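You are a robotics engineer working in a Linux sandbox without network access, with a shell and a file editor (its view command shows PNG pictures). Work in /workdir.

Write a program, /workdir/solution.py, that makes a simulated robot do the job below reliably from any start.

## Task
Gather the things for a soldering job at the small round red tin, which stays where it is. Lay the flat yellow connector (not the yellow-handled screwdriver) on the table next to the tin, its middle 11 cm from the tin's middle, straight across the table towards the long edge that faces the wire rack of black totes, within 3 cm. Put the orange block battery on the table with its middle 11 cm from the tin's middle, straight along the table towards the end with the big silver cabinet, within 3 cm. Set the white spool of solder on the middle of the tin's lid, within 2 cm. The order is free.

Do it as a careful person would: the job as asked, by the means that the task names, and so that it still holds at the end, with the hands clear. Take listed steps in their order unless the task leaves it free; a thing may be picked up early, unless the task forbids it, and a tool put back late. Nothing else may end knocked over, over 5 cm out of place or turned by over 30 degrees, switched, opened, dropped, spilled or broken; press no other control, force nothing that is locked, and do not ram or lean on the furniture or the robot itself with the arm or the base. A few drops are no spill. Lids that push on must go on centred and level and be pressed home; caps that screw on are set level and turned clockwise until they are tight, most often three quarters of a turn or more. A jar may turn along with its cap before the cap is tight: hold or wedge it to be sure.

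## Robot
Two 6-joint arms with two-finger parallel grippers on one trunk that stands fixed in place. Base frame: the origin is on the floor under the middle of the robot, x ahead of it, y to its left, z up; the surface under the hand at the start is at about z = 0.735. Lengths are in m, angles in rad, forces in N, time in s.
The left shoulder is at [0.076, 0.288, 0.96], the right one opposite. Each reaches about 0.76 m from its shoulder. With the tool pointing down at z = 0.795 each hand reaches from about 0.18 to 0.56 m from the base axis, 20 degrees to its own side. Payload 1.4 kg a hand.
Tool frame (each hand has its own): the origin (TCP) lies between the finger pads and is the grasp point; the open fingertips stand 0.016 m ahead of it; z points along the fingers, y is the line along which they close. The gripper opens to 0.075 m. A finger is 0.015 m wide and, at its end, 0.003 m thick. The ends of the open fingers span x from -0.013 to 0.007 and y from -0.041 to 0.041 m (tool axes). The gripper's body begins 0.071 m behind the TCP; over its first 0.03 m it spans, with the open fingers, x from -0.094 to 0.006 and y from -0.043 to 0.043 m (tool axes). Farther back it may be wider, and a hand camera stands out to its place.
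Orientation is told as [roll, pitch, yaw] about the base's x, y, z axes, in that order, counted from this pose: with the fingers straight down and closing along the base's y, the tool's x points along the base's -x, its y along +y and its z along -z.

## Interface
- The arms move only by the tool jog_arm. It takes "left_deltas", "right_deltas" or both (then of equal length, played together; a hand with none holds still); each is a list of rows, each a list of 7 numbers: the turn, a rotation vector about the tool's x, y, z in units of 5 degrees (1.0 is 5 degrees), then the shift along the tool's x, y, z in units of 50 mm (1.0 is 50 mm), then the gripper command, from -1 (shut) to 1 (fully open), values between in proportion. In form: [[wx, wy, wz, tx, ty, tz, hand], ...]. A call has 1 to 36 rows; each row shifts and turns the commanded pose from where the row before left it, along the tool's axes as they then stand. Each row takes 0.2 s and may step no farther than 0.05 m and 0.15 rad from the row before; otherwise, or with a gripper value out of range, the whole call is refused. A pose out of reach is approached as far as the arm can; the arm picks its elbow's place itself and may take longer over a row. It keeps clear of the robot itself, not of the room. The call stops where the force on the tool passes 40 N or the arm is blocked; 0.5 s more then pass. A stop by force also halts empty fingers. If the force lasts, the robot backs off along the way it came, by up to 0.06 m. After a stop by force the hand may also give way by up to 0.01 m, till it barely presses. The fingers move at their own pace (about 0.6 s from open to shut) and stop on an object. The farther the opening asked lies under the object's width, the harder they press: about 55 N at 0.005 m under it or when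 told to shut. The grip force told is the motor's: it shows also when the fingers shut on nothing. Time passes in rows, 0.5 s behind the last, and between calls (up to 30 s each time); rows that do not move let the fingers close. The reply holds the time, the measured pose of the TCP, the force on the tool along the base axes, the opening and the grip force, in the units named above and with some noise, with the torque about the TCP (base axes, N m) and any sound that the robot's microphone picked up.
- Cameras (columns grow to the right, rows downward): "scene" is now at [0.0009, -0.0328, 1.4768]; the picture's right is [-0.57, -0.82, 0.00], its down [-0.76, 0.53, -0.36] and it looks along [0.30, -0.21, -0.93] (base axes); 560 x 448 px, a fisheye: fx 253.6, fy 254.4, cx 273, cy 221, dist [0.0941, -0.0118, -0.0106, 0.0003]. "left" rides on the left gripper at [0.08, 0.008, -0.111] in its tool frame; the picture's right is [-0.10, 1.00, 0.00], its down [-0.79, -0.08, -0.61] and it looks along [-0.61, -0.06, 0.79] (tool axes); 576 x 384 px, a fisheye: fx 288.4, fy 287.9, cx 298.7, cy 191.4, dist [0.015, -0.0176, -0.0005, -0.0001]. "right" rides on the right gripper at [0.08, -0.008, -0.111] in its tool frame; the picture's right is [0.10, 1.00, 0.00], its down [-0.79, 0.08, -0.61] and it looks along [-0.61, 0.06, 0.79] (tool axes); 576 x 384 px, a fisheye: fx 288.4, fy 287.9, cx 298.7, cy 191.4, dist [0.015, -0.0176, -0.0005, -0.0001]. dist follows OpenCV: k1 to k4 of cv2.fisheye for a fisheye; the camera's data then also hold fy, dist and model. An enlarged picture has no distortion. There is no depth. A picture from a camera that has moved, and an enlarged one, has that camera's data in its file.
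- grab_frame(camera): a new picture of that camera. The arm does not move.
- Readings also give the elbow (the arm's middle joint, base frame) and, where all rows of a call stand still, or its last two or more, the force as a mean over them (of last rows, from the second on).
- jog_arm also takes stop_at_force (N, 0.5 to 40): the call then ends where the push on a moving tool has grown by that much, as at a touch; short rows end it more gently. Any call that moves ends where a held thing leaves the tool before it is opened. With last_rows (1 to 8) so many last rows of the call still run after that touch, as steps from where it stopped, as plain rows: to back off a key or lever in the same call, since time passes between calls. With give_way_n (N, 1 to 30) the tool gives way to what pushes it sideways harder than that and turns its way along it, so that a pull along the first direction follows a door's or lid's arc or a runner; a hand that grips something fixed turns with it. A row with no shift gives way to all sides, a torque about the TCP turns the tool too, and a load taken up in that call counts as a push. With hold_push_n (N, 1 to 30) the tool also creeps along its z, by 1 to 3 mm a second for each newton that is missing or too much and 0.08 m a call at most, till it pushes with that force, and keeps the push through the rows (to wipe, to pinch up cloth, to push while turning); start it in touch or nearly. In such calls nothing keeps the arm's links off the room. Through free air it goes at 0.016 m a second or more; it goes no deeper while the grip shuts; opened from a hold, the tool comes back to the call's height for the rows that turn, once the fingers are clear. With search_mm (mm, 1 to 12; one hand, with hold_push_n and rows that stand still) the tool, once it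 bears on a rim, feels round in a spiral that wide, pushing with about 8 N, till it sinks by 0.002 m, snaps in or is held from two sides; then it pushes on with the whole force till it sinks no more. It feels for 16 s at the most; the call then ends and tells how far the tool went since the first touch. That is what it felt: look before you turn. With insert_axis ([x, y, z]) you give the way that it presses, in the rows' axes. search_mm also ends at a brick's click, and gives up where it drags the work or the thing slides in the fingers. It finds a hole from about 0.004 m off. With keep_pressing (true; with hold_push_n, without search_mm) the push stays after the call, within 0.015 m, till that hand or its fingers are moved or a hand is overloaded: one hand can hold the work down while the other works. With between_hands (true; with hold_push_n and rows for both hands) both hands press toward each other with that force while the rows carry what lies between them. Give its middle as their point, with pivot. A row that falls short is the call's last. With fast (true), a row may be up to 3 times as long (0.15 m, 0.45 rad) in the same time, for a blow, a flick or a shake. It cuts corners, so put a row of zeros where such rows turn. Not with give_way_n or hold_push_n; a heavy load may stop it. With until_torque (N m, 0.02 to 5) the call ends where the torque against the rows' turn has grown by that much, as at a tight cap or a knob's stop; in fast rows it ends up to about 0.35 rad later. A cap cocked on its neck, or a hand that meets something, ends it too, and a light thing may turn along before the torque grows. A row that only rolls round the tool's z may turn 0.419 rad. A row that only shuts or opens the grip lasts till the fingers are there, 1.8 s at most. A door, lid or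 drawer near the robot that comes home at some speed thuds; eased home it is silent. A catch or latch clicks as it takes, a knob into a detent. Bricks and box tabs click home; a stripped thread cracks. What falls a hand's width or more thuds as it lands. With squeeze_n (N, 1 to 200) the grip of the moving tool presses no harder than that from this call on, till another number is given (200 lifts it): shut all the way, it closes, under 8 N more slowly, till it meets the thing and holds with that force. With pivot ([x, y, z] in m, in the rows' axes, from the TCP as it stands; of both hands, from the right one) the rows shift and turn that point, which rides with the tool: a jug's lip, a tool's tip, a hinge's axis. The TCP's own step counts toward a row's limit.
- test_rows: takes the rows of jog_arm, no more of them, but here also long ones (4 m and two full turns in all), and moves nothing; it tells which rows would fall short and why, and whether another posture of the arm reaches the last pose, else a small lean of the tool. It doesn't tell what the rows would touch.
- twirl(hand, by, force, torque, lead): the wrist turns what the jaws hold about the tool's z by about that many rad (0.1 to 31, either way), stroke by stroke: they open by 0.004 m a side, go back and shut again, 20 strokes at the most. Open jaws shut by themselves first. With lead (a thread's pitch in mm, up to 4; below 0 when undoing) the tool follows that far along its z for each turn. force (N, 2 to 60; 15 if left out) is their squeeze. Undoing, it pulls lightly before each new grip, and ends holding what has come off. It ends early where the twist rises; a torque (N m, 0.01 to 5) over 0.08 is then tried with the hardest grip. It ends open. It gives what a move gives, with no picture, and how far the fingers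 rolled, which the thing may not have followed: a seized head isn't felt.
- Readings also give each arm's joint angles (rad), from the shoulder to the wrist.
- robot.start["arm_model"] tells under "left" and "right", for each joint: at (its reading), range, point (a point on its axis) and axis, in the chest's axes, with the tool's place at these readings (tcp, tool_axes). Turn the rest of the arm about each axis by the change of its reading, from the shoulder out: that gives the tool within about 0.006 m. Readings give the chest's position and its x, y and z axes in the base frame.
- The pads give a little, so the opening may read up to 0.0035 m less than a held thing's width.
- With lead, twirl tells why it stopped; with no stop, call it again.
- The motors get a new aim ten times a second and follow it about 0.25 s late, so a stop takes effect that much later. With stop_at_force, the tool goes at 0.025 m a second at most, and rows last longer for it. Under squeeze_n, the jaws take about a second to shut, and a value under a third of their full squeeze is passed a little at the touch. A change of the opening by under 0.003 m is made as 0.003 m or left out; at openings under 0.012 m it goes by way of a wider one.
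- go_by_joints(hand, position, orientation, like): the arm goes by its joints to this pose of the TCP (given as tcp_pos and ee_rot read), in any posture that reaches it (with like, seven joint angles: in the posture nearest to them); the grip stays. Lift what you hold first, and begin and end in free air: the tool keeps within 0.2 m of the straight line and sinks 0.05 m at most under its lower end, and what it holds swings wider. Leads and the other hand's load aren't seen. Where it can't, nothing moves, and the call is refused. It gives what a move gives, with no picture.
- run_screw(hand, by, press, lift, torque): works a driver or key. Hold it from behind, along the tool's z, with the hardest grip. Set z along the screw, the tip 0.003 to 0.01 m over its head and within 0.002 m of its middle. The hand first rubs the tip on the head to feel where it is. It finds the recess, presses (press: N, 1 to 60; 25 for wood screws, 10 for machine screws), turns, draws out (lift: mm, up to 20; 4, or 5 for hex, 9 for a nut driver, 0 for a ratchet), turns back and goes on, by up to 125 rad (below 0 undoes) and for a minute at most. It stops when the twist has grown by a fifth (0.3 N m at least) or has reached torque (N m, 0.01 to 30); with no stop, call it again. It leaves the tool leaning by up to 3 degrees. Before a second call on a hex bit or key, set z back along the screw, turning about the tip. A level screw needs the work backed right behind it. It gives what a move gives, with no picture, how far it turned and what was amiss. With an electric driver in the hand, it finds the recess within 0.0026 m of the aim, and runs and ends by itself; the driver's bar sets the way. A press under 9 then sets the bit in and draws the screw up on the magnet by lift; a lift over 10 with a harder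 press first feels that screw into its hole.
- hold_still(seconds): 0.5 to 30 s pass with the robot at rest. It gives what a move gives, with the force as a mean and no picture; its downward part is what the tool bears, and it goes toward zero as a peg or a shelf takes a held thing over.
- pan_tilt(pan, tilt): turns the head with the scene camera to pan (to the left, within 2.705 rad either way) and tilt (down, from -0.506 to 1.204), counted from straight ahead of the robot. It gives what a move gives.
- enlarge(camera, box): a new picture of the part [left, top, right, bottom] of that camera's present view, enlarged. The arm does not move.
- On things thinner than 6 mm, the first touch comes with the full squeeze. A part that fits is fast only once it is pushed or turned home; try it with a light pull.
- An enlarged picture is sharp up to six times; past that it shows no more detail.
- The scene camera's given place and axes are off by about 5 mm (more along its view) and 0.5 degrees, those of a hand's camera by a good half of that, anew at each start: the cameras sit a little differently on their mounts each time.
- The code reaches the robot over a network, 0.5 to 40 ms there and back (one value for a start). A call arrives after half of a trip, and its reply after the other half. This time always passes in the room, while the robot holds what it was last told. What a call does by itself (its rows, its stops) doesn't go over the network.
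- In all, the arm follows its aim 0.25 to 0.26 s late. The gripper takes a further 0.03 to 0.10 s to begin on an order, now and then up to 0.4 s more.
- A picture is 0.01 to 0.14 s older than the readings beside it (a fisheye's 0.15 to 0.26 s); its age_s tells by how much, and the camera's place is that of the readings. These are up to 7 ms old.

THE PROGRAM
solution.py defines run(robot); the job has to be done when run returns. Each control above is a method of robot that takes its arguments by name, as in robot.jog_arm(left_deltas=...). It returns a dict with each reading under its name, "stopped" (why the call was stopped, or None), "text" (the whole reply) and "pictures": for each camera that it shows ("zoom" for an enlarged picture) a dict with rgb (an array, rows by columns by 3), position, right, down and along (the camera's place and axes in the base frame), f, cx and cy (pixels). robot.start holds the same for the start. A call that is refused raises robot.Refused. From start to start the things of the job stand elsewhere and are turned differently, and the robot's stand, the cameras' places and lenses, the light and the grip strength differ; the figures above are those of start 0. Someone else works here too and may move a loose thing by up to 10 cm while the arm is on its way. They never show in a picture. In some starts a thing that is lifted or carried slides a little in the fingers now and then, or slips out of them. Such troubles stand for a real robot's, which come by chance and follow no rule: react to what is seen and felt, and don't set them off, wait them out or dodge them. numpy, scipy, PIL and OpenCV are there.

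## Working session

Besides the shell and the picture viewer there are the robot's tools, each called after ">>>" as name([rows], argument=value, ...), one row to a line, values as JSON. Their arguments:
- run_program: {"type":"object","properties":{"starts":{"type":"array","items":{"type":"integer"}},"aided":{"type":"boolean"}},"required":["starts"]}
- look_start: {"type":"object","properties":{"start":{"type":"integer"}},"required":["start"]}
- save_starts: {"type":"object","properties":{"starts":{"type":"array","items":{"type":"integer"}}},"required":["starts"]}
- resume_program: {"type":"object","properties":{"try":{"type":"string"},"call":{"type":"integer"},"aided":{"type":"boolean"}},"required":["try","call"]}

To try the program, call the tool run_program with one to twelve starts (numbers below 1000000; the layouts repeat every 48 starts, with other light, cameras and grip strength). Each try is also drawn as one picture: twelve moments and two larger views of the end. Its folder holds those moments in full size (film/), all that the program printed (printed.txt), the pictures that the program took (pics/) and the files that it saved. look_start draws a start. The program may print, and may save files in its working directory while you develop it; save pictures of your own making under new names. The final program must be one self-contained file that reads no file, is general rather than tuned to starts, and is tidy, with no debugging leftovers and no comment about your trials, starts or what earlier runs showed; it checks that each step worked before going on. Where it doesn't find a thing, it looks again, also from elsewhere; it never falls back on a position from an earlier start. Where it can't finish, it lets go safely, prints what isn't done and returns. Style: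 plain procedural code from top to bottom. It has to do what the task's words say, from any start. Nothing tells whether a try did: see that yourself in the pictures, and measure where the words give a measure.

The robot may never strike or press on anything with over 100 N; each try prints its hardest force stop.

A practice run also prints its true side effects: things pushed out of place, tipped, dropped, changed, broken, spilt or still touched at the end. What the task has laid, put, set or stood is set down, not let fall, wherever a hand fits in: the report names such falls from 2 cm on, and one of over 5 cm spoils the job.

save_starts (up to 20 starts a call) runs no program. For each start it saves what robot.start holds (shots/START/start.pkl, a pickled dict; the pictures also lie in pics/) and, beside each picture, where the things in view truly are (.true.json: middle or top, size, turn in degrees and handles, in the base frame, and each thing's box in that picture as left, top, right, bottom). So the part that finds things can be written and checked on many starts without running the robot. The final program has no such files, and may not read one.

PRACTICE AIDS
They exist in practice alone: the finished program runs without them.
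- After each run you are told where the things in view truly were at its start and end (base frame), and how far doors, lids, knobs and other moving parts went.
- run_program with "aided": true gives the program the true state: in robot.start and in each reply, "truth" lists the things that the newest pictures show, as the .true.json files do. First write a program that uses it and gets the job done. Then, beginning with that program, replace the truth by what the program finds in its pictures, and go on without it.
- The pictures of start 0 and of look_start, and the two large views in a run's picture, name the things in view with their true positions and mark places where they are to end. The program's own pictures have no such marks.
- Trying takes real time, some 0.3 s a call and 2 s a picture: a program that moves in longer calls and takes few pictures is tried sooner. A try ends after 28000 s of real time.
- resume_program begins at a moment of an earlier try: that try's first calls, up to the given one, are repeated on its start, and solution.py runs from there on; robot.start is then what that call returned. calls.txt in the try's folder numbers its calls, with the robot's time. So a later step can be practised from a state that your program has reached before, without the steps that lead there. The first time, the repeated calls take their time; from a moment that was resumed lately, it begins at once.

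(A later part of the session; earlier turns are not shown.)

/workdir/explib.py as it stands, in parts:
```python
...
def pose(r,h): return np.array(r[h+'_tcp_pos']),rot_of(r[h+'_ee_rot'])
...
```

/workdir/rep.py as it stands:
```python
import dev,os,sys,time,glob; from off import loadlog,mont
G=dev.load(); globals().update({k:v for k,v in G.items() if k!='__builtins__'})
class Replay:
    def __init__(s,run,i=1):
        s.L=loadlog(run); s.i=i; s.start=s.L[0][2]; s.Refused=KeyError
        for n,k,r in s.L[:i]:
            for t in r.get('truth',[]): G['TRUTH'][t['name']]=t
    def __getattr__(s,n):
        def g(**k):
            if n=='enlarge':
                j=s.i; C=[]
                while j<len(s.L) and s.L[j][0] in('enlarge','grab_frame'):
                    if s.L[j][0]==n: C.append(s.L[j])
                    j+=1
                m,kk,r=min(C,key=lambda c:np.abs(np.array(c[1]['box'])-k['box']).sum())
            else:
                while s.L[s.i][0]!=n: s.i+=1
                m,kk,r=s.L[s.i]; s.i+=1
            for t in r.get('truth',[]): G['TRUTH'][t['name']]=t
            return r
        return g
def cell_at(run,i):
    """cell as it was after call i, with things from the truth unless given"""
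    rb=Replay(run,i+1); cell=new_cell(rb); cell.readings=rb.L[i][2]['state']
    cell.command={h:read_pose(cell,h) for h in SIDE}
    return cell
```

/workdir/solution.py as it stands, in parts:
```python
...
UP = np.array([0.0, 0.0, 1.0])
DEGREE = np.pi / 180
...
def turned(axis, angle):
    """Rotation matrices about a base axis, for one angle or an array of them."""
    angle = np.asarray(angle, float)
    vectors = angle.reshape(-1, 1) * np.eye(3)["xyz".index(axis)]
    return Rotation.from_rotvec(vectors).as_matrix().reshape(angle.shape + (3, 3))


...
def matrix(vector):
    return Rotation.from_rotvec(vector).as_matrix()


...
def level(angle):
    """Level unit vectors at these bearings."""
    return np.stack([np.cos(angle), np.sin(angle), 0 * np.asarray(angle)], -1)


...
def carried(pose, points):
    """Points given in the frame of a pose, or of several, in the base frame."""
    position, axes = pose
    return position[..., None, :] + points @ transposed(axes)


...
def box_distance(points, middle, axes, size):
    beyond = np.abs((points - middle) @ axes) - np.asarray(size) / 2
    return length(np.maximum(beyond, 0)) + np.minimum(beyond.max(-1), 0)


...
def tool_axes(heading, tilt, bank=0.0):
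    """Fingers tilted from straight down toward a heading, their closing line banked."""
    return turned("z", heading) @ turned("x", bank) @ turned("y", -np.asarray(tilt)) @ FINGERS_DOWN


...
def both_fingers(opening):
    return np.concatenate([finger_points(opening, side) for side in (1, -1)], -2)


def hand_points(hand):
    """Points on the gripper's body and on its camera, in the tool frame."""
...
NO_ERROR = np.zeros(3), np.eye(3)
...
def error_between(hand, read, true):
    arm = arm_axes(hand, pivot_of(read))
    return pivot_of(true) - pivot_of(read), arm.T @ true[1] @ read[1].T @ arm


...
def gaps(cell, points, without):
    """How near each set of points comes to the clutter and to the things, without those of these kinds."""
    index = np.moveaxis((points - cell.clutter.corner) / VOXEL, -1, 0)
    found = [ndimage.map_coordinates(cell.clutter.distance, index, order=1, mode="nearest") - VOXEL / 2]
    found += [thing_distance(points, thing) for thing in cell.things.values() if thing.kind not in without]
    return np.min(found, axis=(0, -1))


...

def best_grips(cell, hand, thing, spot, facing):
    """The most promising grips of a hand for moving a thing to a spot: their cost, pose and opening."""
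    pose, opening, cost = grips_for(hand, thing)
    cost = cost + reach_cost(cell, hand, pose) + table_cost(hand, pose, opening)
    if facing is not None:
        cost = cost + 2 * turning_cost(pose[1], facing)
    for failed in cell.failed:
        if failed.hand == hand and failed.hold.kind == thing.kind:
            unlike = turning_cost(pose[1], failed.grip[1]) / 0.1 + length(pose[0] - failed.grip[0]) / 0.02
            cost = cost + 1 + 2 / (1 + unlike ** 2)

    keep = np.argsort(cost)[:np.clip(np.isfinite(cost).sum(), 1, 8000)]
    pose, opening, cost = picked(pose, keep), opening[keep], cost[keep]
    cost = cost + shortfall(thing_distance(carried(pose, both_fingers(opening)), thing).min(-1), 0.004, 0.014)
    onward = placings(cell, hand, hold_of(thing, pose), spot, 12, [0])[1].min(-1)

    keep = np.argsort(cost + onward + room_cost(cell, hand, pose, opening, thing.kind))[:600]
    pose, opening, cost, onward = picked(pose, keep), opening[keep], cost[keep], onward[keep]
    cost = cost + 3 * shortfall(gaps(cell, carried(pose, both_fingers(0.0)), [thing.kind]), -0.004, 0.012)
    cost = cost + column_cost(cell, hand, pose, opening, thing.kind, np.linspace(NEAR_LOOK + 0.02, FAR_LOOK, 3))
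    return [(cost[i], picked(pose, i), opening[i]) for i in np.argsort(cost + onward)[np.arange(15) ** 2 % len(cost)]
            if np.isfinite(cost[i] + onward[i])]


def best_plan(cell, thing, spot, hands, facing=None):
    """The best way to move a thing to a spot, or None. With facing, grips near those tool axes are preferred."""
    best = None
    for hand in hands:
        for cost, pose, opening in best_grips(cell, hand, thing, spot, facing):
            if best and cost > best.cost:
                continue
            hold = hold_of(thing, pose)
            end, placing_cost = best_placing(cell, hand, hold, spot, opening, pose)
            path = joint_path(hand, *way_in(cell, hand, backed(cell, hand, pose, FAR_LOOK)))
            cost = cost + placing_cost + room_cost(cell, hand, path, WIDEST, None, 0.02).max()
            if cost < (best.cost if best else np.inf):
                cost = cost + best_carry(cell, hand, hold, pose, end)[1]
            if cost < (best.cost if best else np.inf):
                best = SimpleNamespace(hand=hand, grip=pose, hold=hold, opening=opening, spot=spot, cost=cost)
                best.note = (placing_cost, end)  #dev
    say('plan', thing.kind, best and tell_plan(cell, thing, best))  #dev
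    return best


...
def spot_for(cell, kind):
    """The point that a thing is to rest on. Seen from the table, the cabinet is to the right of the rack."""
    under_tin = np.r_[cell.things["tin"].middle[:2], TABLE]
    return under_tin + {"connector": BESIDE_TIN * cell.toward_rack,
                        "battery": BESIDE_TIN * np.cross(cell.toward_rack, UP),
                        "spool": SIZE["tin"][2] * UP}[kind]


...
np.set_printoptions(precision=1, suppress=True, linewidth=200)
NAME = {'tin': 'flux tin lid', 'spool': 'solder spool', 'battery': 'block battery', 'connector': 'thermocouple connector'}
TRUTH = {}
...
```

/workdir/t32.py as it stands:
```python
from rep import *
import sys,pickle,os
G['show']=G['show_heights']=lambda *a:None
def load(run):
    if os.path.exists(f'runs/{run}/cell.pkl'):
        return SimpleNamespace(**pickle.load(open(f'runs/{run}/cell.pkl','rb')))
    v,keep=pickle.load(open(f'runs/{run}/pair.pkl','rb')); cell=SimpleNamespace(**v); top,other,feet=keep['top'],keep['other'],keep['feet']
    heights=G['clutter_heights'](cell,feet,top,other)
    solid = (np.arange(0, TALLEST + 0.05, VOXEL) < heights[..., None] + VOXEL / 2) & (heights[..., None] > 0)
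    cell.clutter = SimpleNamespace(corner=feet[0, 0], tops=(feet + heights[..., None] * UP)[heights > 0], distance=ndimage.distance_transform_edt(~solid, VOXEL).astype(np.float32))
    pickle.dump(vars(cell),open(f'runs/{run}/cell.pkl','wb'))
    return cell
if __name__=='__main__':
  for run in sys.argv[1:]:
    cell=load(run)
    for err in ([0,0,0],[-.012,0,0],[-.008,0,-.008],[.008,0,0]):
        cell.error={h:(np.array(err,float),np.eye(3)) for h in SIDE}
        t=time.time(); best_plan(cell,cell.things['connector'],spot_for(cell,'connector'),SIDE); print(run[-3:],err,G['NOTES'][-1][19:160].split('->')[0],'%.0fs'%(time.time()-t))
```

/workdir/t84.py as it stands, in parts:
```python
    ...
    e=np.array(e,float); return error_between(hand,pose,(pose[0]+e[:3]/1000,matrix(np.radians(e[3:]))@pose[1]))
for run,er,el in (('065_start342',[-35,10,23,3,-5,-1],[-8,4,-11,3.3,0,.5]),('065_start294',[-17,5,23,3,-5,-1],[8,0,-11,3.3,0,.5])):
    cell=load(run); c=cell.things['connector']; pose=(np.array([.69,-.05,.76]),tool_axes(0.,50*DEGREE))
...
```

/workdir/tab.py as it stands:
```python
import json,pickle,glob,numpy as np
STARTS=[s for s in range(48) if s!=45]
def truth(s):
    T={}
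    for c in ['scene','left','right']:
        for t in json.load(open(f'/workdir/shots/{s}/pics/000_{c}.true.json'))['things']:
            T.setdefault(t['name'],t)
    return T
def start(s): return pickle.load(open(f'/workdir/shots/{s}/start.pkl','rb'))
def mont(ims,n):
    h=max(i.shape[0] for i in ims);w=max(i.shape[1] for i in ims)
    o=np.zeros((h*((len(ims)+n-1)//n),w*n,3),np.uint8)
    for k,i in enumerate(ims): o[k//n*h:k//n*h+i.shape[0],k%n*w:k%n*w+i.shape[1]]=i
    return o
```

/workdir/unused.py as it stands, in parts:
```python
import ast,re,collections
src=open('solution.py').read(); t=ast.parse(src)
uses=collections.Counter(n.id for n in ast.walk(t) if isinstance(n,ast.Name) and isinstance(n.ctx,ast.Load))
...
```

```bash
cd /workdir && cat > t85.py <<'E'
from t32 import *
import tab,re
src=open('solution.py').read()
def err_at(hand,pose,e):
    e=np.array(e,float); return error_between(hand,pose,(pose[0]+e[:3]/1000,matrix(np.radians(e[3:]))@pose[1]))
def dense(o,side):
    tip,root=np.array([(0.016,-0.007,0.003),(-0.066,-0.094,0.031)]); s=tip+np.linspace(0,1,60)[:,None]*(root-tip)
    return np.array([[x,side*(y+o/2),z] for z,b,t in s for x in (0.005,b/2,b) for y in (0,t/2,t)])
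def motor_gap(pts,m):
    A=turned('z',np.radians(10)); return 1000*min(box_distance(pts,m+.021*UP,A,[.035,.035,.042]).min(),box_distance(pts,m+.05*UP,A,[.005,.005,.016]).min())
fn=src[src.index('def best_grips'):src.index('def best_plan')]
for run,hand,e in (('065_start342','right',[-38,10,23,3,-5,-1]),('065_start342','left',[-8,4,-11,3.3,0,.5]),('065_start294','right',[-19,5,23,3,-5,-1]),('064_start316','right',[-6,2,9,0,-.5,1]),('060_start292','right',[5,6,4,0,-1,1])):
    cell=load(run); c=cell.things['connector']; pose=(np.array([.69,-.05,.76]),tool_axes(0.,50*DEGREE))
    T=tab.truth(int(run[-3:])%48); tc=np.array(T['thermocouple connector']['centre']); y=np.radians(T['thermocouple connector']['yaw']+90)
    m=np.array([.63,-.055,.735])+c.middle-(tc-0.0045*level(y))
    for w in sys.argv[1:]:
        exec(re.sub(r'\d+ \* shortfall\(gaps\(cell, carried\(pose, both_fingers\(0.0\)\), \[thing.kind\]\), .*\)',w.replace('G','gaps(cell, carried(pose, both_fingers(0.0)), [thing.kind])').replace('H','gaps(cell, carried(pose, both_fingers(0.026)), [thing.kind])'),fn),G)
        cell.error={hand:err_at(hand,pose,e),'left' if hand=='right' else 'right':NO_ERROR}
        p=best_plan(cell,c,spot_for(cell,'connector'),[hand])
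        if p is None: print(run,hand,e,None); continue
        print(run[-3:],G['NOTES'][-1][19:160].split('->')[0],'TRUE shut %.1f body %.1f'%(motor_gap(carried(p.grip,np.r_[dense(.026,1),dense(.026,-1)]),m),motor_gap(carried(p.grip,hand_points(hand)),m)))
E
python t85.py "0*G" "3 * shortfall(G, -0.004, 0.012)" "10 * shortfall(H, -0.004, 0.012)"
```

```text
342 right cost 25.0 (place 0.8) [673.2 -51.8 759.9] head 4 tilt 54 bank 21 pad [-13.9  -4.5  13.1] open 63 gaps [ 2.4 11.5  6. ] spare 3  TRUE shut 2.6 body 2.7
342 right cost 25.8 (place 0.8) [673.2 -51.8 759.9] head 4 tilt 54 bank 21 pad [-13.9  -4.5  13.1] open 63 gaps [ 2.4 11.5  6. ] spare 3  TRUE shut 2.6 body 2.7
342 right cost 27.5 (place 0.8) [673.2 -51.8 759.9] head 4 tilt 54 bank 21 pad [-13.9  -4.5  13.1] open 63 gaps [ 2.4 11.5  6. ] spare 3  TRUE shut 2.6 body 2.7
342 left cost 17.8 (place 0.8) [673.1 -41.4 758.9] head -20 tilt 54 bank -21 pad [-16.1   1.7  12.1] open 57 gaps [6.1 6.3 5. ] spare 7  TRUE shut 4.7 body 6.8
342 left cost 18.3 (place 0.8) [673.1 -41.4 758.9] head -20 tilt 54 bank -21 pad [-16.1   1.7  12.1] open 57 gaps [6.1 6.3 5. ] spare 7  TRUE shut 4.7 body 6.8
342 left cost 19.7 (place 0.8) [671.9 -43.6 758.5] head -14 tilt 52 bank -21 pad [-16.6  -0.   11.5] open 54 gaps [4.8 5.4 8.6] spare 6  TRUE shut 5.0 body 4.1
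294 right cost 20.5 (place 0.8) [686.  -58.8 758.7] head 4 tilt 52 bank 21 pad [-18.6  -6.   11.7] open 55 gaps [ 4.  10.6  8.8] spare 6  TRUE shut 1.2 body 1.1
294 right cost 21.7 (place 0.8) [686.  -58.8 758.7] head 4 tilt 52 bank 21 pad [-18.6  -6.   11.7] open 55 gaps [ 4.  10.6  8.8] spare 6  TRUE shut 1.2 body 1.1
294 right cost 22.5 (place 0.8) [690.9 -58.4 759.9] head 4 tilt 54 bank 21 pad [-13.9  -4.5  13.1] open 63 gaps [ 4.2 15.4  6. ] spare 5  TRUE shut 2.2 body 3.0
316 right cost 10.4 (place 0.9) [700.  -41.7 755.6] head 10 tilt 52 bank 14 pad [0.  0.  8.5] open 54 gaps [ 8.4 18.3  7.8] spare 7  TRUE shut 7.5 body 6.0
316 right cost 10.5 (place 0.9) [700.  -41.7 755.6] head 10 tilt 52 bank 14 pad [0.  0.  8.5] open 54 gaps [ 8.4 18.3  7.8] spare 7  TRUE shut 7.5 body 6.0
316 right cost 10.4 (place 0.9) [700.  -41.7 755.6] head 10 tilt 52 bank 14 pad [0.  0.  8.5] open 54 gaps [ 8.4 18.3  7.8] spare 7  TRUE shut 7.5 body 6.0
292 right cost 17.4 (place 0.7) [702.3 -51.1 760.2] head -2 tilt 46 bank 21 pad [-10.1  -2.1  12.4] open 58 gaps [ 7.1  2.8 24. ] spare 11  TRUE shut 6.5 body 8.0
292 right cost 17.5 (place 0.7) [702.3 -51.1 760.2] head -2 tilt 46 bank 21 pad [-10.1  -2.1  12.4] open 58 gaps [ 7.1  2.8 24. ] spare 11  TRUE shut 6.5 body 8.0
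292 right cost 22.4 (place 0.7) [702.3 -51.1 760.2] head -2 tilt 46 bank 21 pad [-10.1  -2.1  12.4] open 58 gaps [ 7.1  2.8 24. ] spare 11  TRUE shut 6.5 body 8.0
```

>>> run_program(starts=[336,337,338,339,341,343,344,345,346,347,348,349])

```text
start 336: the program ran to its end; ended at 361 s after 225 calls; force stops 0; side effects: none; picture: runs/068_start336/film.png
truly, at the start (base frame, m): thermocouple connector middle [0.714, -0.005, 0.746], turned -104.0 degrees; work table top [0.59, -0.2, 0.735], turned -90.0 degrees; block battery middle [0.45, -0.018, 0.759], turned 42.0 degrees; solder spool middle [0.308, -0.093, 0.75], turned -155.0 degrees; flux tin lid middle [0.41, -0.1, 0.788], turned -90.0 degrees; flux tin middle [0.41, -0.1, 0.763], turned -90.0 degrees; rubber grommet middle [0.379, 0.275, 0.738], turned -90.0 degrees; splice connector middle [0.325, 0.32, 0.74], turned -70.0 degrees; data plug middle [0.526, 0.235, 0.739], turned -90.0 degrees; motor connector middle [0.525, -0.314, 0.745], turned -90.0 degrees; usb cable middle [0.461, 0.325, 0.737]; power adapter middle [0.606, 0.052, 0.749], turned 60.0 degrees; stepper motor middle [0.63, -0.055, 0.764], turned -80.0 degrees; usb plug middle [0.658, 0.11, 0.738], turned -80.0 degrees; laptop lid middle [0.408, 0.467, 0.871], turned to 107.0 degrees (shut 0.0, open 135.0); blower rotor middle [0.225, 0.442, 1.144], turned to 0.0 degrees (shut 0.0, open 360.0)
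truly, at the end (base frame, m): thermocouple connector middle [0.527, -0.107, 0.746], turned -153.0 degrees; work table top [0.59, -0.2, 0.735], turned -90.0 degrees; block battery middle [0.411, -0.212, 0.759], turned 40.0 degrees; solder spool middle [0.419, -0.1, 0.81], turned -157.0 degrees; flux tin lid middle [0.41, -0.1, 0.788], turned -90.0 degrees; blower rotor middle [0.225, 0.442, 1.144], turned to 0.0 degrees (shut 0.0, open 360.0)
truly, parts that move: laptop lid turns from 0 (shut) to 135 (open) degrees: 107 at the start, 107 to 107 on the way, 107 at the end; blower rotor turns from 0 (shut) to 360 (open) degrees: 0 at the start, 0 to 0 on the way, 0 at the end; carton lid turns from 0 (shut) to 150 (open) degrees: -0 at the start, -0 to -0 on the way, -0 at the end
The connector, the battery and the spool are in place.

start 337: the program ran to its end; ended at 432 s after 268 calls; force stops 0; side effects: none; picture: runs/068_start337/film.png
truly, at the start (base frame, m): thermocouple connector middle [0.747, 0.046, 0.746], turned -104.0 degrees; work table top [0.59, -0.15, 0.735], turned -90.0 degrees; block battery middle [0.418, 0.155, 0.759], turned -173.0 degrees; solder spool middle [0.244, -0.012, 0.75], turned 142.0 degrees; flux tin lid middle [0.41, -0.05, 0.788], turned -90.0 degrees; flux tin middle [0.41, -0.05, 0.763], turned -90.0 degrees; rubber grommet middle [0.379, 0.325, 0.738], turned -90.0 degrees; splice connector middle [0.325, 0.37, 0.74], turned -70.0 degrees; motor connector middle [0.525, -0.264, 0.745], turned -90.0 degrees; data plug middle [0.526, 0.285, 0.739], turned -90.0 degrees; usb cable middle [0.461, 0.375, 0.737]; blower rotor middle [0.225, 0.492, 1.144], turned to 0.0 degrees (shut 0.0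, open 360.0); power adapter middle [0.606, 0.102, 0.749], turned 60.0 degrees; laptop lid middle [0.408, 0.517, 0.871], turned to 107.0 degrees (shut 0.0, open 135.0); stepper motor middle [0.63, -0.005, 0.764], turned -80.0 degrees; usb plug middle [0.658, 0.16, 0.738], turned -80.0 degrees
truly, at the end (base frame, m): thermocouple connector middle [0.515, -0.058, 0.746], turned -159.0 degrees; work table top [0.59, -0.15, 0.735], turned -90.0 degrees; block battery middle [0.42, -0.158, 0.759], turned -170.0 degrees; solder spool middle [0.411, -0.051, 0.81], turned -159.0 degrees; flux tin lid middle [0.41, -0.051, 0.788], turned -90.0 degrees
truly, parts that move: blower rotor turns from 0 (shut) to 360 (open) degrees: 0 at the start, 0 to 0 on the way, 0 at the end; laptop lid turns from 0 (shut) to 135 (open) degrees: 107 at the start, 107 to 107 on the way, 107 at the end; carton lid turns from 0 (shut) to 150 (open) degrees: -0 at the start, -0 to -0 on the way, -0 at the end
Setback: the connector is not in the fingers.
The connector, the battery and the spool are in place.

start 338: the program ran to its end; ended at 412 s after 255 calls; force stops 0; side effects: none; picture: runs/068_start338/film.png
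truly, at the start (base frame, m): thermocouple connector middle [0.723, 0.197, 0.746], turned -104.0 degrees; work table top [0.59, -0.1, 0.735], turned -90.0 degrees; block battery middle [0.457, 0.195, 0.759], turned -137.0 degrees; solder spool middle [0.182, -0.064, 0.75], turned -10.0 degrees; flux tin lid middle [0.41, 0.0, 0.788], turned -90.0 degrees; flux tin middle [0.41, 0.0, 0.763], turned -90.0 degrees; rubber grommet middle [0.379, 0.375, 0.738], turned -90.0 degrees; data plug middle [0.526, 0.335, 0.739], turned -90.0 degrees; motor connector middle [0.525, -0.214, 0.745], turned -90.0 degrees; power adapter middle [0.606, 0.152, 0.749], turned 60.0 degrees; splice connector middle [0.325, 0.42, 0.74], turned -70.0 degrees; usb cable middle [0.461, 0.425, 0.737]; stepper motor middle [0.63, 0.045, 0.764], turned -80.0 degrees; usb plug middle [0.658, 0.21, 0.738], turned -80.0 degrees; laptop lid middle [0.408, 0.567, 0.871], turned to 107.0 degrees (shut 0.0, open 135.0); blower rotor middle [0.225, 0.542, 1.144], turned to 0.0 degrees (shut 0.0, open 360.0)
truly, at the end (base frame, m): thermocouple connector middle [0.524, -0.007, 0.746], turned -161.0 degrees; work table top [0.59, -0.1, 0.735], turned -90.0 degrees; block battery middle [0.418, -0.103, 0.759], turned -131.0 degrees; solder spool middle [0.412, -0.003, 0.81], turned 25.0 degrees; flux tin lid middle [0.41, 0.0, 0.788], turned -90.0 degrees
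truly, parts that move: laptop lid turns from 0 (shut) to 135 (open) degrees: 107 at the start, 107 to 107 on the way, 107 at the end; blower rotor turns from 0 (shut) to 360 (open) degrees: 0 at the start, 0 to 0 on the way, 0 at the end; carton lid turns from 0 (shut) to 150 (open) degrees: -0 at the start, -0 to -0 on the way, -0 at the end
Setback: the spool is not where it was.
The connector, the battery and the spool are in place.

start 339: the program ran to its end; ended at 805 s after 475 calls; force stops 0; side effects: none; picture: runs/068_start339/film.png
truly, at the start (base frame, m): thermocouple connector middle [0.731, 0.093, 0.746], turned -104.0 degrees; work table top [0.59, -0.1, 0.735], turned -90.0 degrees; block battery middle [0.369, 0.072, 0.759], turned -110.0 degrees; solder spool middle [0.276, -0.076, 0.75], turned -142.0 degrees; flux tin lid middle [0.41, 0.0, 0.788], turned -90.0 degrees; laptop lid middle [0.408, 0.567, 0.871], turned to 107.0 degrees (shut 0.0, open 135.0); blower stand middle [0.187, 0.589, 0.948], turned -90.0 degrees; blower lead middle [0.097, 0.667, 1.007]; splice connector middle [0.325, 0.42, 0.74], turned -70.0 degrees; motor connector middle [0.525, -0.214, 0.745], turned -90.0 degrees; inline regulator middle [0.097, 0.667, 0.863], turned -90.0 degrees; rubber grommet middle [0.379, 0.375, 0.738], turned -90.0 degrees; flux tin middle [0.41, 0.0, 0.763], turned -90.0 degrees; usb cable middle [0.461, 0.425, 0.737]; regulator lead middle [0.097, 0.667, 0.75]; usb plug middle [0.416, 0.694, 0.738], turned 80.0 degrees
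truly, at the end (base frame, m): thermocouple connector middle [0.522, -0.003, 0.746], turned -161.0 degrees; work table top [0.59, -0.1, 0.735], turned -90.0 degrees; block battery middle [0.414, -0.113, 0.759], turned -110.0 degrees; solder spool middle [0.411, -0.001, 0.81], turned -139.0 degrees; flux tin lid middle [0.41, 0.0, 0.788], turned -90.0 degrees
truly, parts that move: laptop lid turns from 0 (shut) to 135 (open) degrees: 107 at the start, 107 to 107 on the way, 107 at the end; carton lid turns from 0 (shut) to 150 (open) degrees: -0 at the start, -0 to -0 on the way, -0 at the end
Setback: the left hand did not follow.
Setback: there is no room to set the connector down.
Setback: stopped in row 10 (left hand): the held thing left the tool; the commanded pose is now the measured one.
Setback: the spool is not where it was.
Setback: stopped in row 6 (left hand): the held thing left the tool; the commanded pose is now the measured one.
The connector, the battery and the spool are in place.

start 341: the program ran to its end; ended at 336 s after 225 calls; force stops 0; side effects: none; picture: runs/068_start341/film.png
truly, at the start (base frame, m): thermocouple connector middle [0.523, 0.549, 0.746], turned -59.0 degrees; work table top [0.559, 0.276, 0.735], turned -45.0 degrees; block battery middle [0.252, 0.29, 0.759], turned -155.0 degrees; solder spool middle [0.33, 0.121, 0.75], turned 50.0 degrees; flux tin lid middle [0.361, 0.219, 0.788], turned -45.0 degrees; power adapter middle [0.391, 0.465, 0.749], turned 105.0 degrees; usb plug middle [0.387, 0.543, 0.738], turned -35.0 degrees; flux tin middle [0.361, 0.219, 0.763], turned -45.0 degrees; data plug middle [0.206, 0.538, 0.739], turned -45.0 degrees; stepper motor middle [0.484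, 0.407, 0.764], turned -35.0 degrees; usb cable middle [0.096, 0.555, 0.737]; rubber grommet middle [0.073, 0.462, 0.738], turned -45.0 degrees; motor connector middle [0.593, 0.149, 0.745], turned -45.0 degrees; laptop lid middle [-0.042, 0.618, 0.871], turned to 107.0 degrees (shut 0.0, open 135.0); laptop middle [0.074, 0.722, 0.744], turned -48.0 degrees
truly, at the end (base frame, m): thermocouple connector middle [0.448, 0.298, 0.746], turned -66.0 degrees; work table top [0.559, 0.276, 0.735], turned -45.0 degrees; block battery middle [0.441, 0.141, 0.759], turned -160.0 degrees; solder spool middle [0.361, 0.219, 0.81], turned 52.0 degrees; flux tin lid middle [0.361, 0.219, 0.788], turned -45.0 degrees
truly, parts that move: laptop lid turns from 0 (shut) to 135 (open) degrees: 107 at the start, 107 to 107 on the way, 107 at the end; carton lid turns from 0 (shut) to 150 (open) degrees: -0 at the start, -0 to -0 on the way, -0 at the end
The connector, the battery and the spool are in place.

start 343: the program ran to its end; ended at 343 s after 217 calls; force stops 0; side effects: none; picture: runs/068_start343/film.png
truly, at the start (base frame, m): thermocouple connector middle [0.491, 0.586, 0.746], turned -59.0 degrees; work table top [0.523, 0.311, 0.735], turned -45.0 degrees; block battery middle [0.235, 0.294, 0.759], turned -79.0 degrees; solder spool middle [0.272, 0.052, 0.75], turned 175.0 degrees; flux tin lid middle [0.325, 0.255, 0.788], turned -45.0 degrees; data plug middle [0.17, 0.573, 0.739], turned -45.0 degrees; laptop lid middle [-0.077, 0.654, 0.871], turned to 107.0 degrees (shut 0.0, open 135.0); usb cable middle [0.061, 0.591, 0.737]; rubber grommet middle [0.038, 0.498, 0.738], turned -45.0 degrees; flux tin middle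 [0.325, 0.255, 0.763], turned -45.0 degrees; power adapter middle [0.356, 0.5, 0.749], turned 105.0 degrees; usb plug middle [0.351, 0.579, 0.738], turned -35.0 degrees; blower rotor middle [-0.189, 0.507, 1.144], turned to 0.0 degrees (shut 0.0, open 360.0); laptop middle [0.038, 0.758, 0.744], turned -48.0 degrees; motor connector middle [0.558, 0.185, 0.745], turned -45.0 degrees; stepper motor middle [0.449, 0.442, 0.764], turned -35.0 degrees
truly, at the end (base frame, m): thermocouple connector middle [0.408, 0.33, 0.746], turned -63.0 degrees; work table top [0.523, 0.311, 0.735], turned -45.0 degrees; block battery middle [0.402, 0.176, 0.759], turned -79.0 degrees; solder spool middle [0.328, 0.255, 0.81], turned 176.0 degrees; flux tin lid middle [0.325, 0.255, 0.788], turned -45.0 degrees
truly, parts that move: laptop lid turns from 0 (shut) to 135 (open) degrees: 107 at the start, 107 to 107 on the way, 107 at the end; blower rotor turns from 0 (shut) to 360 (open) degrees: 0 at the start, 0 to 0 on the way, 0 at the end; carton lid turns from 0 (shut) to 150 (open) degrees: -0 at the start, -0 to -0 on the way, -0 at the end
The connector, the battery and the spool are in place.

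start 344: the program ran to its end; ended at 340 s after 217 calls; force stops 0; side effects: none; picture: runs/068_start344/film.png
truly, at the start (base frame, m): thermocouple connector middle [0.515, 0.612, 0.746], turned -59.0 degrees; work table top [0.594, 0.311, 0.735], turned -45.0 degrees; block battery middle [0.366, 0.345, 0.759], turned -73.0 degrees; solder spool middle [0.441, 0.082, 0.75], turned 79.0 degrees; flux tin lid middle [0.396, 0.255, 0.788], turned -45.0 degrees; laptop lid middle [-0.006, 0.654, 0.871], turned to 107.0 degrees (shut 0.0, open 135.0); data plug middle [0.241, 0.573, 0.739], turned -45.0 degrees; usb cable middle [0.131, 0.591, 0.737]; laptop middle [0.109, 0.758, 0.744], turned -48.0 degrees; flux tin middle [0.396, 0.255, 0.763], turned -45.0 degrees; usb plug middle [0.422, 0.579, 0.738], turned -35.0 degrees; power adapter middle [0.427, 0.5, 0.749], turned 105.0 degrees; usb plug middle [-0.091, 0.749, 0.738], turned 125.0 degrees; blower rotor middle [-0.118, 0.507, 1.144], turned to 0.0 degrees (shut 0.0, open 360.0); blower stand middle [-0.178, 0.513, 0.948], turned -45.0 degrees; stepper motor middle [0.52, 0.442, 0.764], turned -35.0 degrees
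truly, at the end (base frame, m): thermocouple connector middle [0.475, 0.334, 0.746], turned -63.0 degrees; work table top [0.594, 0.311, 0.735], turned -45.0 degrees; block battery middle [0.475, 0.175, 0.759], turned -71.0 degrees; solder spool middle [0.403, 0.252, 0.81], turned 76.0 degrees; flux tin lid middle [0.396, 0.255, 0.788], turned -45.0 degrees
truly, parts that move: laptop lid turns from 0 (shut) to 135 (open) degrees: 107 at the start, 107 to 107 on the way, 107 at the end; blower rotor turns from 0 (shut) to 360 (open) degrees: 0 at the start, 0 to 0 on the way, 0 at the end; carton lid turns from 0 (shut) to 150 (open) degrees: -0 at the start, -0 to -0 on the way, -0 at the end
The connector, the battery and the spool are in place.

start 345: the program ran to its end; ended at 341 s after 226 calls; force stops 0; side effects: none; picture: runs/068_start345/film.png
truly, at the start (base frame, m): thermocouple connector middle [0.529, 0.553, 0.746], turned -59.0 degrees; work table top [0.559, 0.276, 0.735], turned -45.0 degrees; block battery middle [0.294, 0.252, 0.759], turned -137.0 degrees; solder spool middle [0.362, 0.03, 0.75], turned 154.0 degrees; flux tin lid middle [0.361, 0.219, 0.788], turned -45.0 degrees; power adapter middle [0.391, 0.465, 0.749], turned 105.0 degrees; flux tin middle [0.361, 0.219, 0.763], turned -45.0 degrees; data plug middle [0.206, 0.538, 0.739], turned -45.0 degrees; rubber grommet middle [0.073, 0.462, 0.738], turned -45.0 degrees; usb plug middle [0.387, 0.543, 0.738], turned -35.0 degrees; stepper motor middle [0.484, 0.407, 0.764], turned -35.0 degrees; usb cable middle [0.096, 0.555, 0.737]; laptop lid middle [-0.042, 0.618, 0.871], turned to 107.0 degrees (shut 0.0, open 135.0); motor connector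 middle [0.593, 0.149, 0.745], turned -45.0 degrees; laptop middle [0.074, 0.722, 0.744], turned -48.0 degrees
truly, at the end (base frame, m): thermocouple connector middle [0.445, 0.299, 0.746], turned -59.0 degrees; work table top [0.559, 0.276, 0.735], turned -45.0 degrees; block battery middle [0.436, 0.141, 0.759], turned -140.0 degrees; solder spool middle [0.363, 0.219, 0.81], turned 155.0 degrees; flux tin lid middle [0.361, 0.219, 0.788], turned -45.0 degrees
truly, parts that move: laptop lid turns from 0 (shut) to 135 (open) degrees: 107 at the start, 107 to 107 on the way, 107 at the end; carton lid turns from 0 (shut) to 150 (open) degrees: -0 at the start, -0 to -0 on the way, -0 at the end
The connector, the battery and the spool are in place.

start 346: the program ran to its end; ended at 374 s after 230 calls; force stops 0; side effects: none; picture: runs/068_start346/film.png
truly, at the start (base frame, m): thermocouple connector middle [0.714, -0.014, 0.746], turned -104.0 degrees; work table top [0.59, -0.15, 0.735], turned -90.0 degrees; block battery middle [0.372, 0.121, 0.759], turned -66.0 degrees; solder spool middle [0.252, -0.073, 0.75], turned 20.0 degrees; flux tin lid middle [0.41, -0.05, 0.788], turned -90.0 degrees; flux tin middle [0.41, -0.05, 0.763], turned -90.0 degrees; rubber grommet middle [0.379, 0.325, 0.738], turned -90.0 degrees; motor connector middle [0.525, -0.264, 0.745], turned -90.0 degrees; splice connector middle [0.325, 0.37, 0.74], turned -70.0 degrees; data plug middle [0.526, 0.285, 0.739], turned -90.0 degrees; power adapter middle [0.606, 0.102, 0.749], turned 60.0 degrees; usb cable middle [0.461, 0.375, 0.737]; blower rotor middle [0.225, 0.492, 1.144], turned to 0.0 degrees (shut 0.0, open 360.0);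 stepper motor middle [0.63, -0.005, 0.764], turned -80.0 degrees
truly, at the end (base frame, m): thermocouple connector middle [0.528, -0.037, 0.746], turned -21.0 degrees; work table top [0.59, -0.15, 0.735], turned -90.0 degrees; block battery middle [0.411, -0.16, 0.759], turned -69.0 degrees; solder spool middle [0.409, -0.051, 0.81], turned 22.0 degrees; flux tin lid middle [0.41, -0.05, 0.788], turned -90.0 degrees
truly, parts that move: blower rotor turns from 0 (shut) to 360 (open) degrees: 0 at the start, 0 to 0 on the way, 0 at the end; laptop lid turns from 0 (shut) to 135 (open) degrees: 107 at the start, 107 to 107 on the way, 107 at the end; carton lid turns from 0 (shut) to 150 (open) degrees: -0 at the start, -0 to -0 on the way, -0 at the end
The connector, the battery and the spool are in place.

start 347: the program ran to its end; ended at 348 s after 222 calls; force stops 0; side effects: none; picture: runs/068_start347/film.png
truly, at the start (base frame, m): thermocouple connector middle [0.465, 0.654, 0.746], turned -59.0 degrees; work table top [0.523, 0.382, 0.735], turned -45.0 degrees; block battery middle [0.224, 0.422, 0.759], turned 68.0 degrees; solder spool middle [0.25, 0.1, 0.75], turned -80.0 degrees; flux tin lid middle [0.325, 0.325, 0.788], turned -45.0 degrees; data plug middle [0.17, 0.644, 0.739], turned -45.0 degrees; usb cable middle [0.061, 0.661, 0.737]; power adapter middle [0.356, 0.571, 0.749], turned 105.0 degrees; usb plug middle [0.351, 0.649, 0.738], turned -35.0 degrees; rubber grommet middle [0.038, 0.568, 0.738], turned -45.0 degrees; laptop lid middle [-0.077, 0.724, 0.871], turned to 107.0 degrees (shut 0.0, open 135.0); splice connector middle [-0.032, 0.562, 0.74], turned -25.0 degrees; flux tin middle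 [0.325, 0.325, 0.763], turned -45.0 degrees; stepper motor middle [0.449, 0.513, 0.764], turned -35.0 degrees; laptop middle [0.038, 0.828, 0.744], turned -48.0 degrees; motor connector middle [0.558, 0.255, 0.745], turned -45.0 degrees
truly, at the end (base frame, m): thermocouple connector middle [0.41, 0.398, 0.746], turned -58.0 degrees; work table top [0.523, 0.382, 0.735], turned -45.0 degrees; block battery middle [0.4, 0.249, 0.759], turned 71.0 degrees; solder spool middle [0.326, 0.325, 0.81], turned -73.0 degrees; flux tin lid middle [0.325, 0.325, 0.788], turned -45.0 degrees
truly, parts that move: laptop lid turns from 0 (shut) to 135 (open) degrees: 107 at the start, 107 to 107 on the way, 107 at the end; blower rotor turns from 0 (shut) to 360 (open) degrees: 0 at the start, 0 to 0 on the way, 0 at the end; carton lid turns from 0 (shut) to 150 (open) degrees: -0 at the start, -0 to -0 on the way, -0 at the end
The connector, the battery and the spool are in place.

start 348: the program ran to its end; ended at 441 s after 281 calls; force stops 1, the hardest at 40 N; side effects: none; picture: runs/068_start348/film.png
truly, at the start (base frame, m): thermocouple connector middle [0.715, 0.004, 0.746], turned -104.0 degrees; work table top [0.59, -0.15, 0.735], turned -90.0 degrees; block battery middle [0.527, 0.039, 0.759], turned 162.0 degrees; solder spool middle [0.279, -0.077, 0.75], turned 9.0 degrees; flux tin lid middle [0.41, -0.05, 0.788], turned -90.0 degrees; flux tin middle [0.41, -0.05, 0.763], turned -90.0 degrees; motor connector middle [0.525, -0.264, 0.745], turned -90.0 degrees; rubber grommet middle [0.379, 0.325, 0.738], turned -90.0 degrees; splice connector middle [0.325, 0.37, 0.74], turned -70.0 degrees; data plug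 middle [0.526, 0.285, 0.739], turned -90.0 degrees; power adapter middle [0.606, 0.102, 0.749], turned 60.0 degrees; stepper motor middle [0.63, -0.005, 0.764], turned -80.0 degrees; usb cable middle [0.461, 0.375, 0.737]; screwdriver middle [0.639, -0.353, 0.747], turned -160.0 degrees; usb plug middle [0.658, 0.16, 0.738], turned -80.0 degrees; carton lid middle [0.624, -0.502, 0.77], turned to -0.0 degrees (shut 0.0, open 150.0)
truly, at the end (base frame, m): thermocouple connector middle [0.534, -0.044, 0.746], turned -32.0 degrees; work table top [0.59, -0.15, 0.735], turned -90.0 degrees; block battery middle [0.411, -0.16, 0.759], turned 152.0 degrees; solder spool middle [0.414, -0.049, 0.81], turned 8.0 degrees; flux tin lid middle [0.41, -0.05, 0.788], turned -90.0 degrees
truly, parts that move: carton lid turns from 0 (shut) to 150 (open) degrees: -0 at the start, -0 to -0 on the way, -0 at the end; blower rotor turns from 0 (shut) to 360 (open) degrees: 0 at the start, 0 to 0 on the way, 0 at the end
Setback: stopped in row 1 (left hand): the force on the tool passed its limit at 40 N (the readings are from after the stop); the commanded pose is now the measured one.
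The connector, the battery and the spool are in place.

start 349: the program ran to its end; ended at 357 s after 220 calls; force stops 0; side effects: none; picture: runs/068_start349/film.png
truly, at the start (base frame, m): thermocouple connector middle [0.69, 0.518, 0.746], turned -59.0 degrees; work table top [0.735, 0.241, 0.735], turned -45.0 degrees; block battery middle [0.487, 0.21, 0.759], turned -61.0 degrees; solder spool middle [0.429, -0.066, 0.75], turned -140.0 degrees; flux tin lid middle [0.537, 0.184, 0.788], turned -45.0 degrees; laptop lid middle [0.135, 0.583, 0.871], turned to 107.0 degrees (shut 0.0, open 135.0); laptop middle [0.25, 0.687, 0.744], turned -48.0 degrees; usb cable middle [0.273, 0.52, 0.737]; data plug middle [0.382, 0.503, 0.739], turned -45.0 degrees; rubber grommet middle [0.25, 0.427, 0.738], turned -45.0 degrees; splice connector middle [0.18, 0.421, 0.74], turned -25.0 degrees; laptop power button middle [0.076, 0.731, 0.754], slid to -0.0 (shut 0.0, open 0.002); usb plug middle [0.05, 0.679, 0.738], turned 125.0 degrees; blower rotor middle [0.023, 0.436, 1.144], turned to 0.0 degrees (shut 0.0, open 360.0); blower stand middle [-0.037, 0.443, 0.948], turned -45.0 degrees; usb plug middle [0.563, 0.508, 0.738], turned -35.0 degrees
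truly, at the end (base frame, m): thermocouple connector middle [0.628, 0.262, 0.746], turned -108.0 degrees; work table top [0.735, 0.241, 0.735], turned -45.0 degrees; block battery middle [0.615, 0.104, 0.759], turned -68.0 degrees; solder spool middle [0.541, 0.184, 0.81], turned -137.0 degrees; flux tin lid middle [0.537, 0.184, 0.788], turned -45.0 degrees
truly, parts that move: laptop lid turns from 0 (shut) to 135 (open) degrees: 107 at the start, 107 to 107 on the way, 107 at the end; laptop power button slides from 0 (shut) to 2 (open) mm: -0 at the start, -0 to -0 on the way, -0 at the end; blower rotor turns from 0 (shut) to 360 (open) degrees: 0 at the start, 0 to 0 on the way, 0 at the end; carton lid turns from 0 (shut) to 150 (open) degrees: -0 at the start, -0 to -0 on the way, -0 at the end
The connector, the battery and the spool are in place.
```

```bash
cd /workdir && ls runs | tail -20 && cat nt2.sh && wc -l src/*.py solution.py
```

```text
066_start364
066_start388
066_start390
066_start438
067_start342
067_start438
067_start486
067_start534
068_start336
068_start337
068_start338
068_start339
068_start341
068_start343
068_start344
068_start345
068_start346
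068_start347
068_start348
068_start349
#!/bin/bash
# the connector's part of a run
awk '/plan connector/{on=1} /plan battery|plan spool/{on=0} on' runs/$1/notes.txt | grep -v "   down\|warp\|  off \|  hold \|saw tin\|both\|find scene" | cut -c1-${2:-165}
   280 src/a_head.py
   299 src/b_vision.py
   200 src/c_motion.py
   302 src/d_survey.py
   234 src/e_plan.py
   383 src/f_job.py
   135 src/z_dev.py
  1833 solution.py
  3666 total
```

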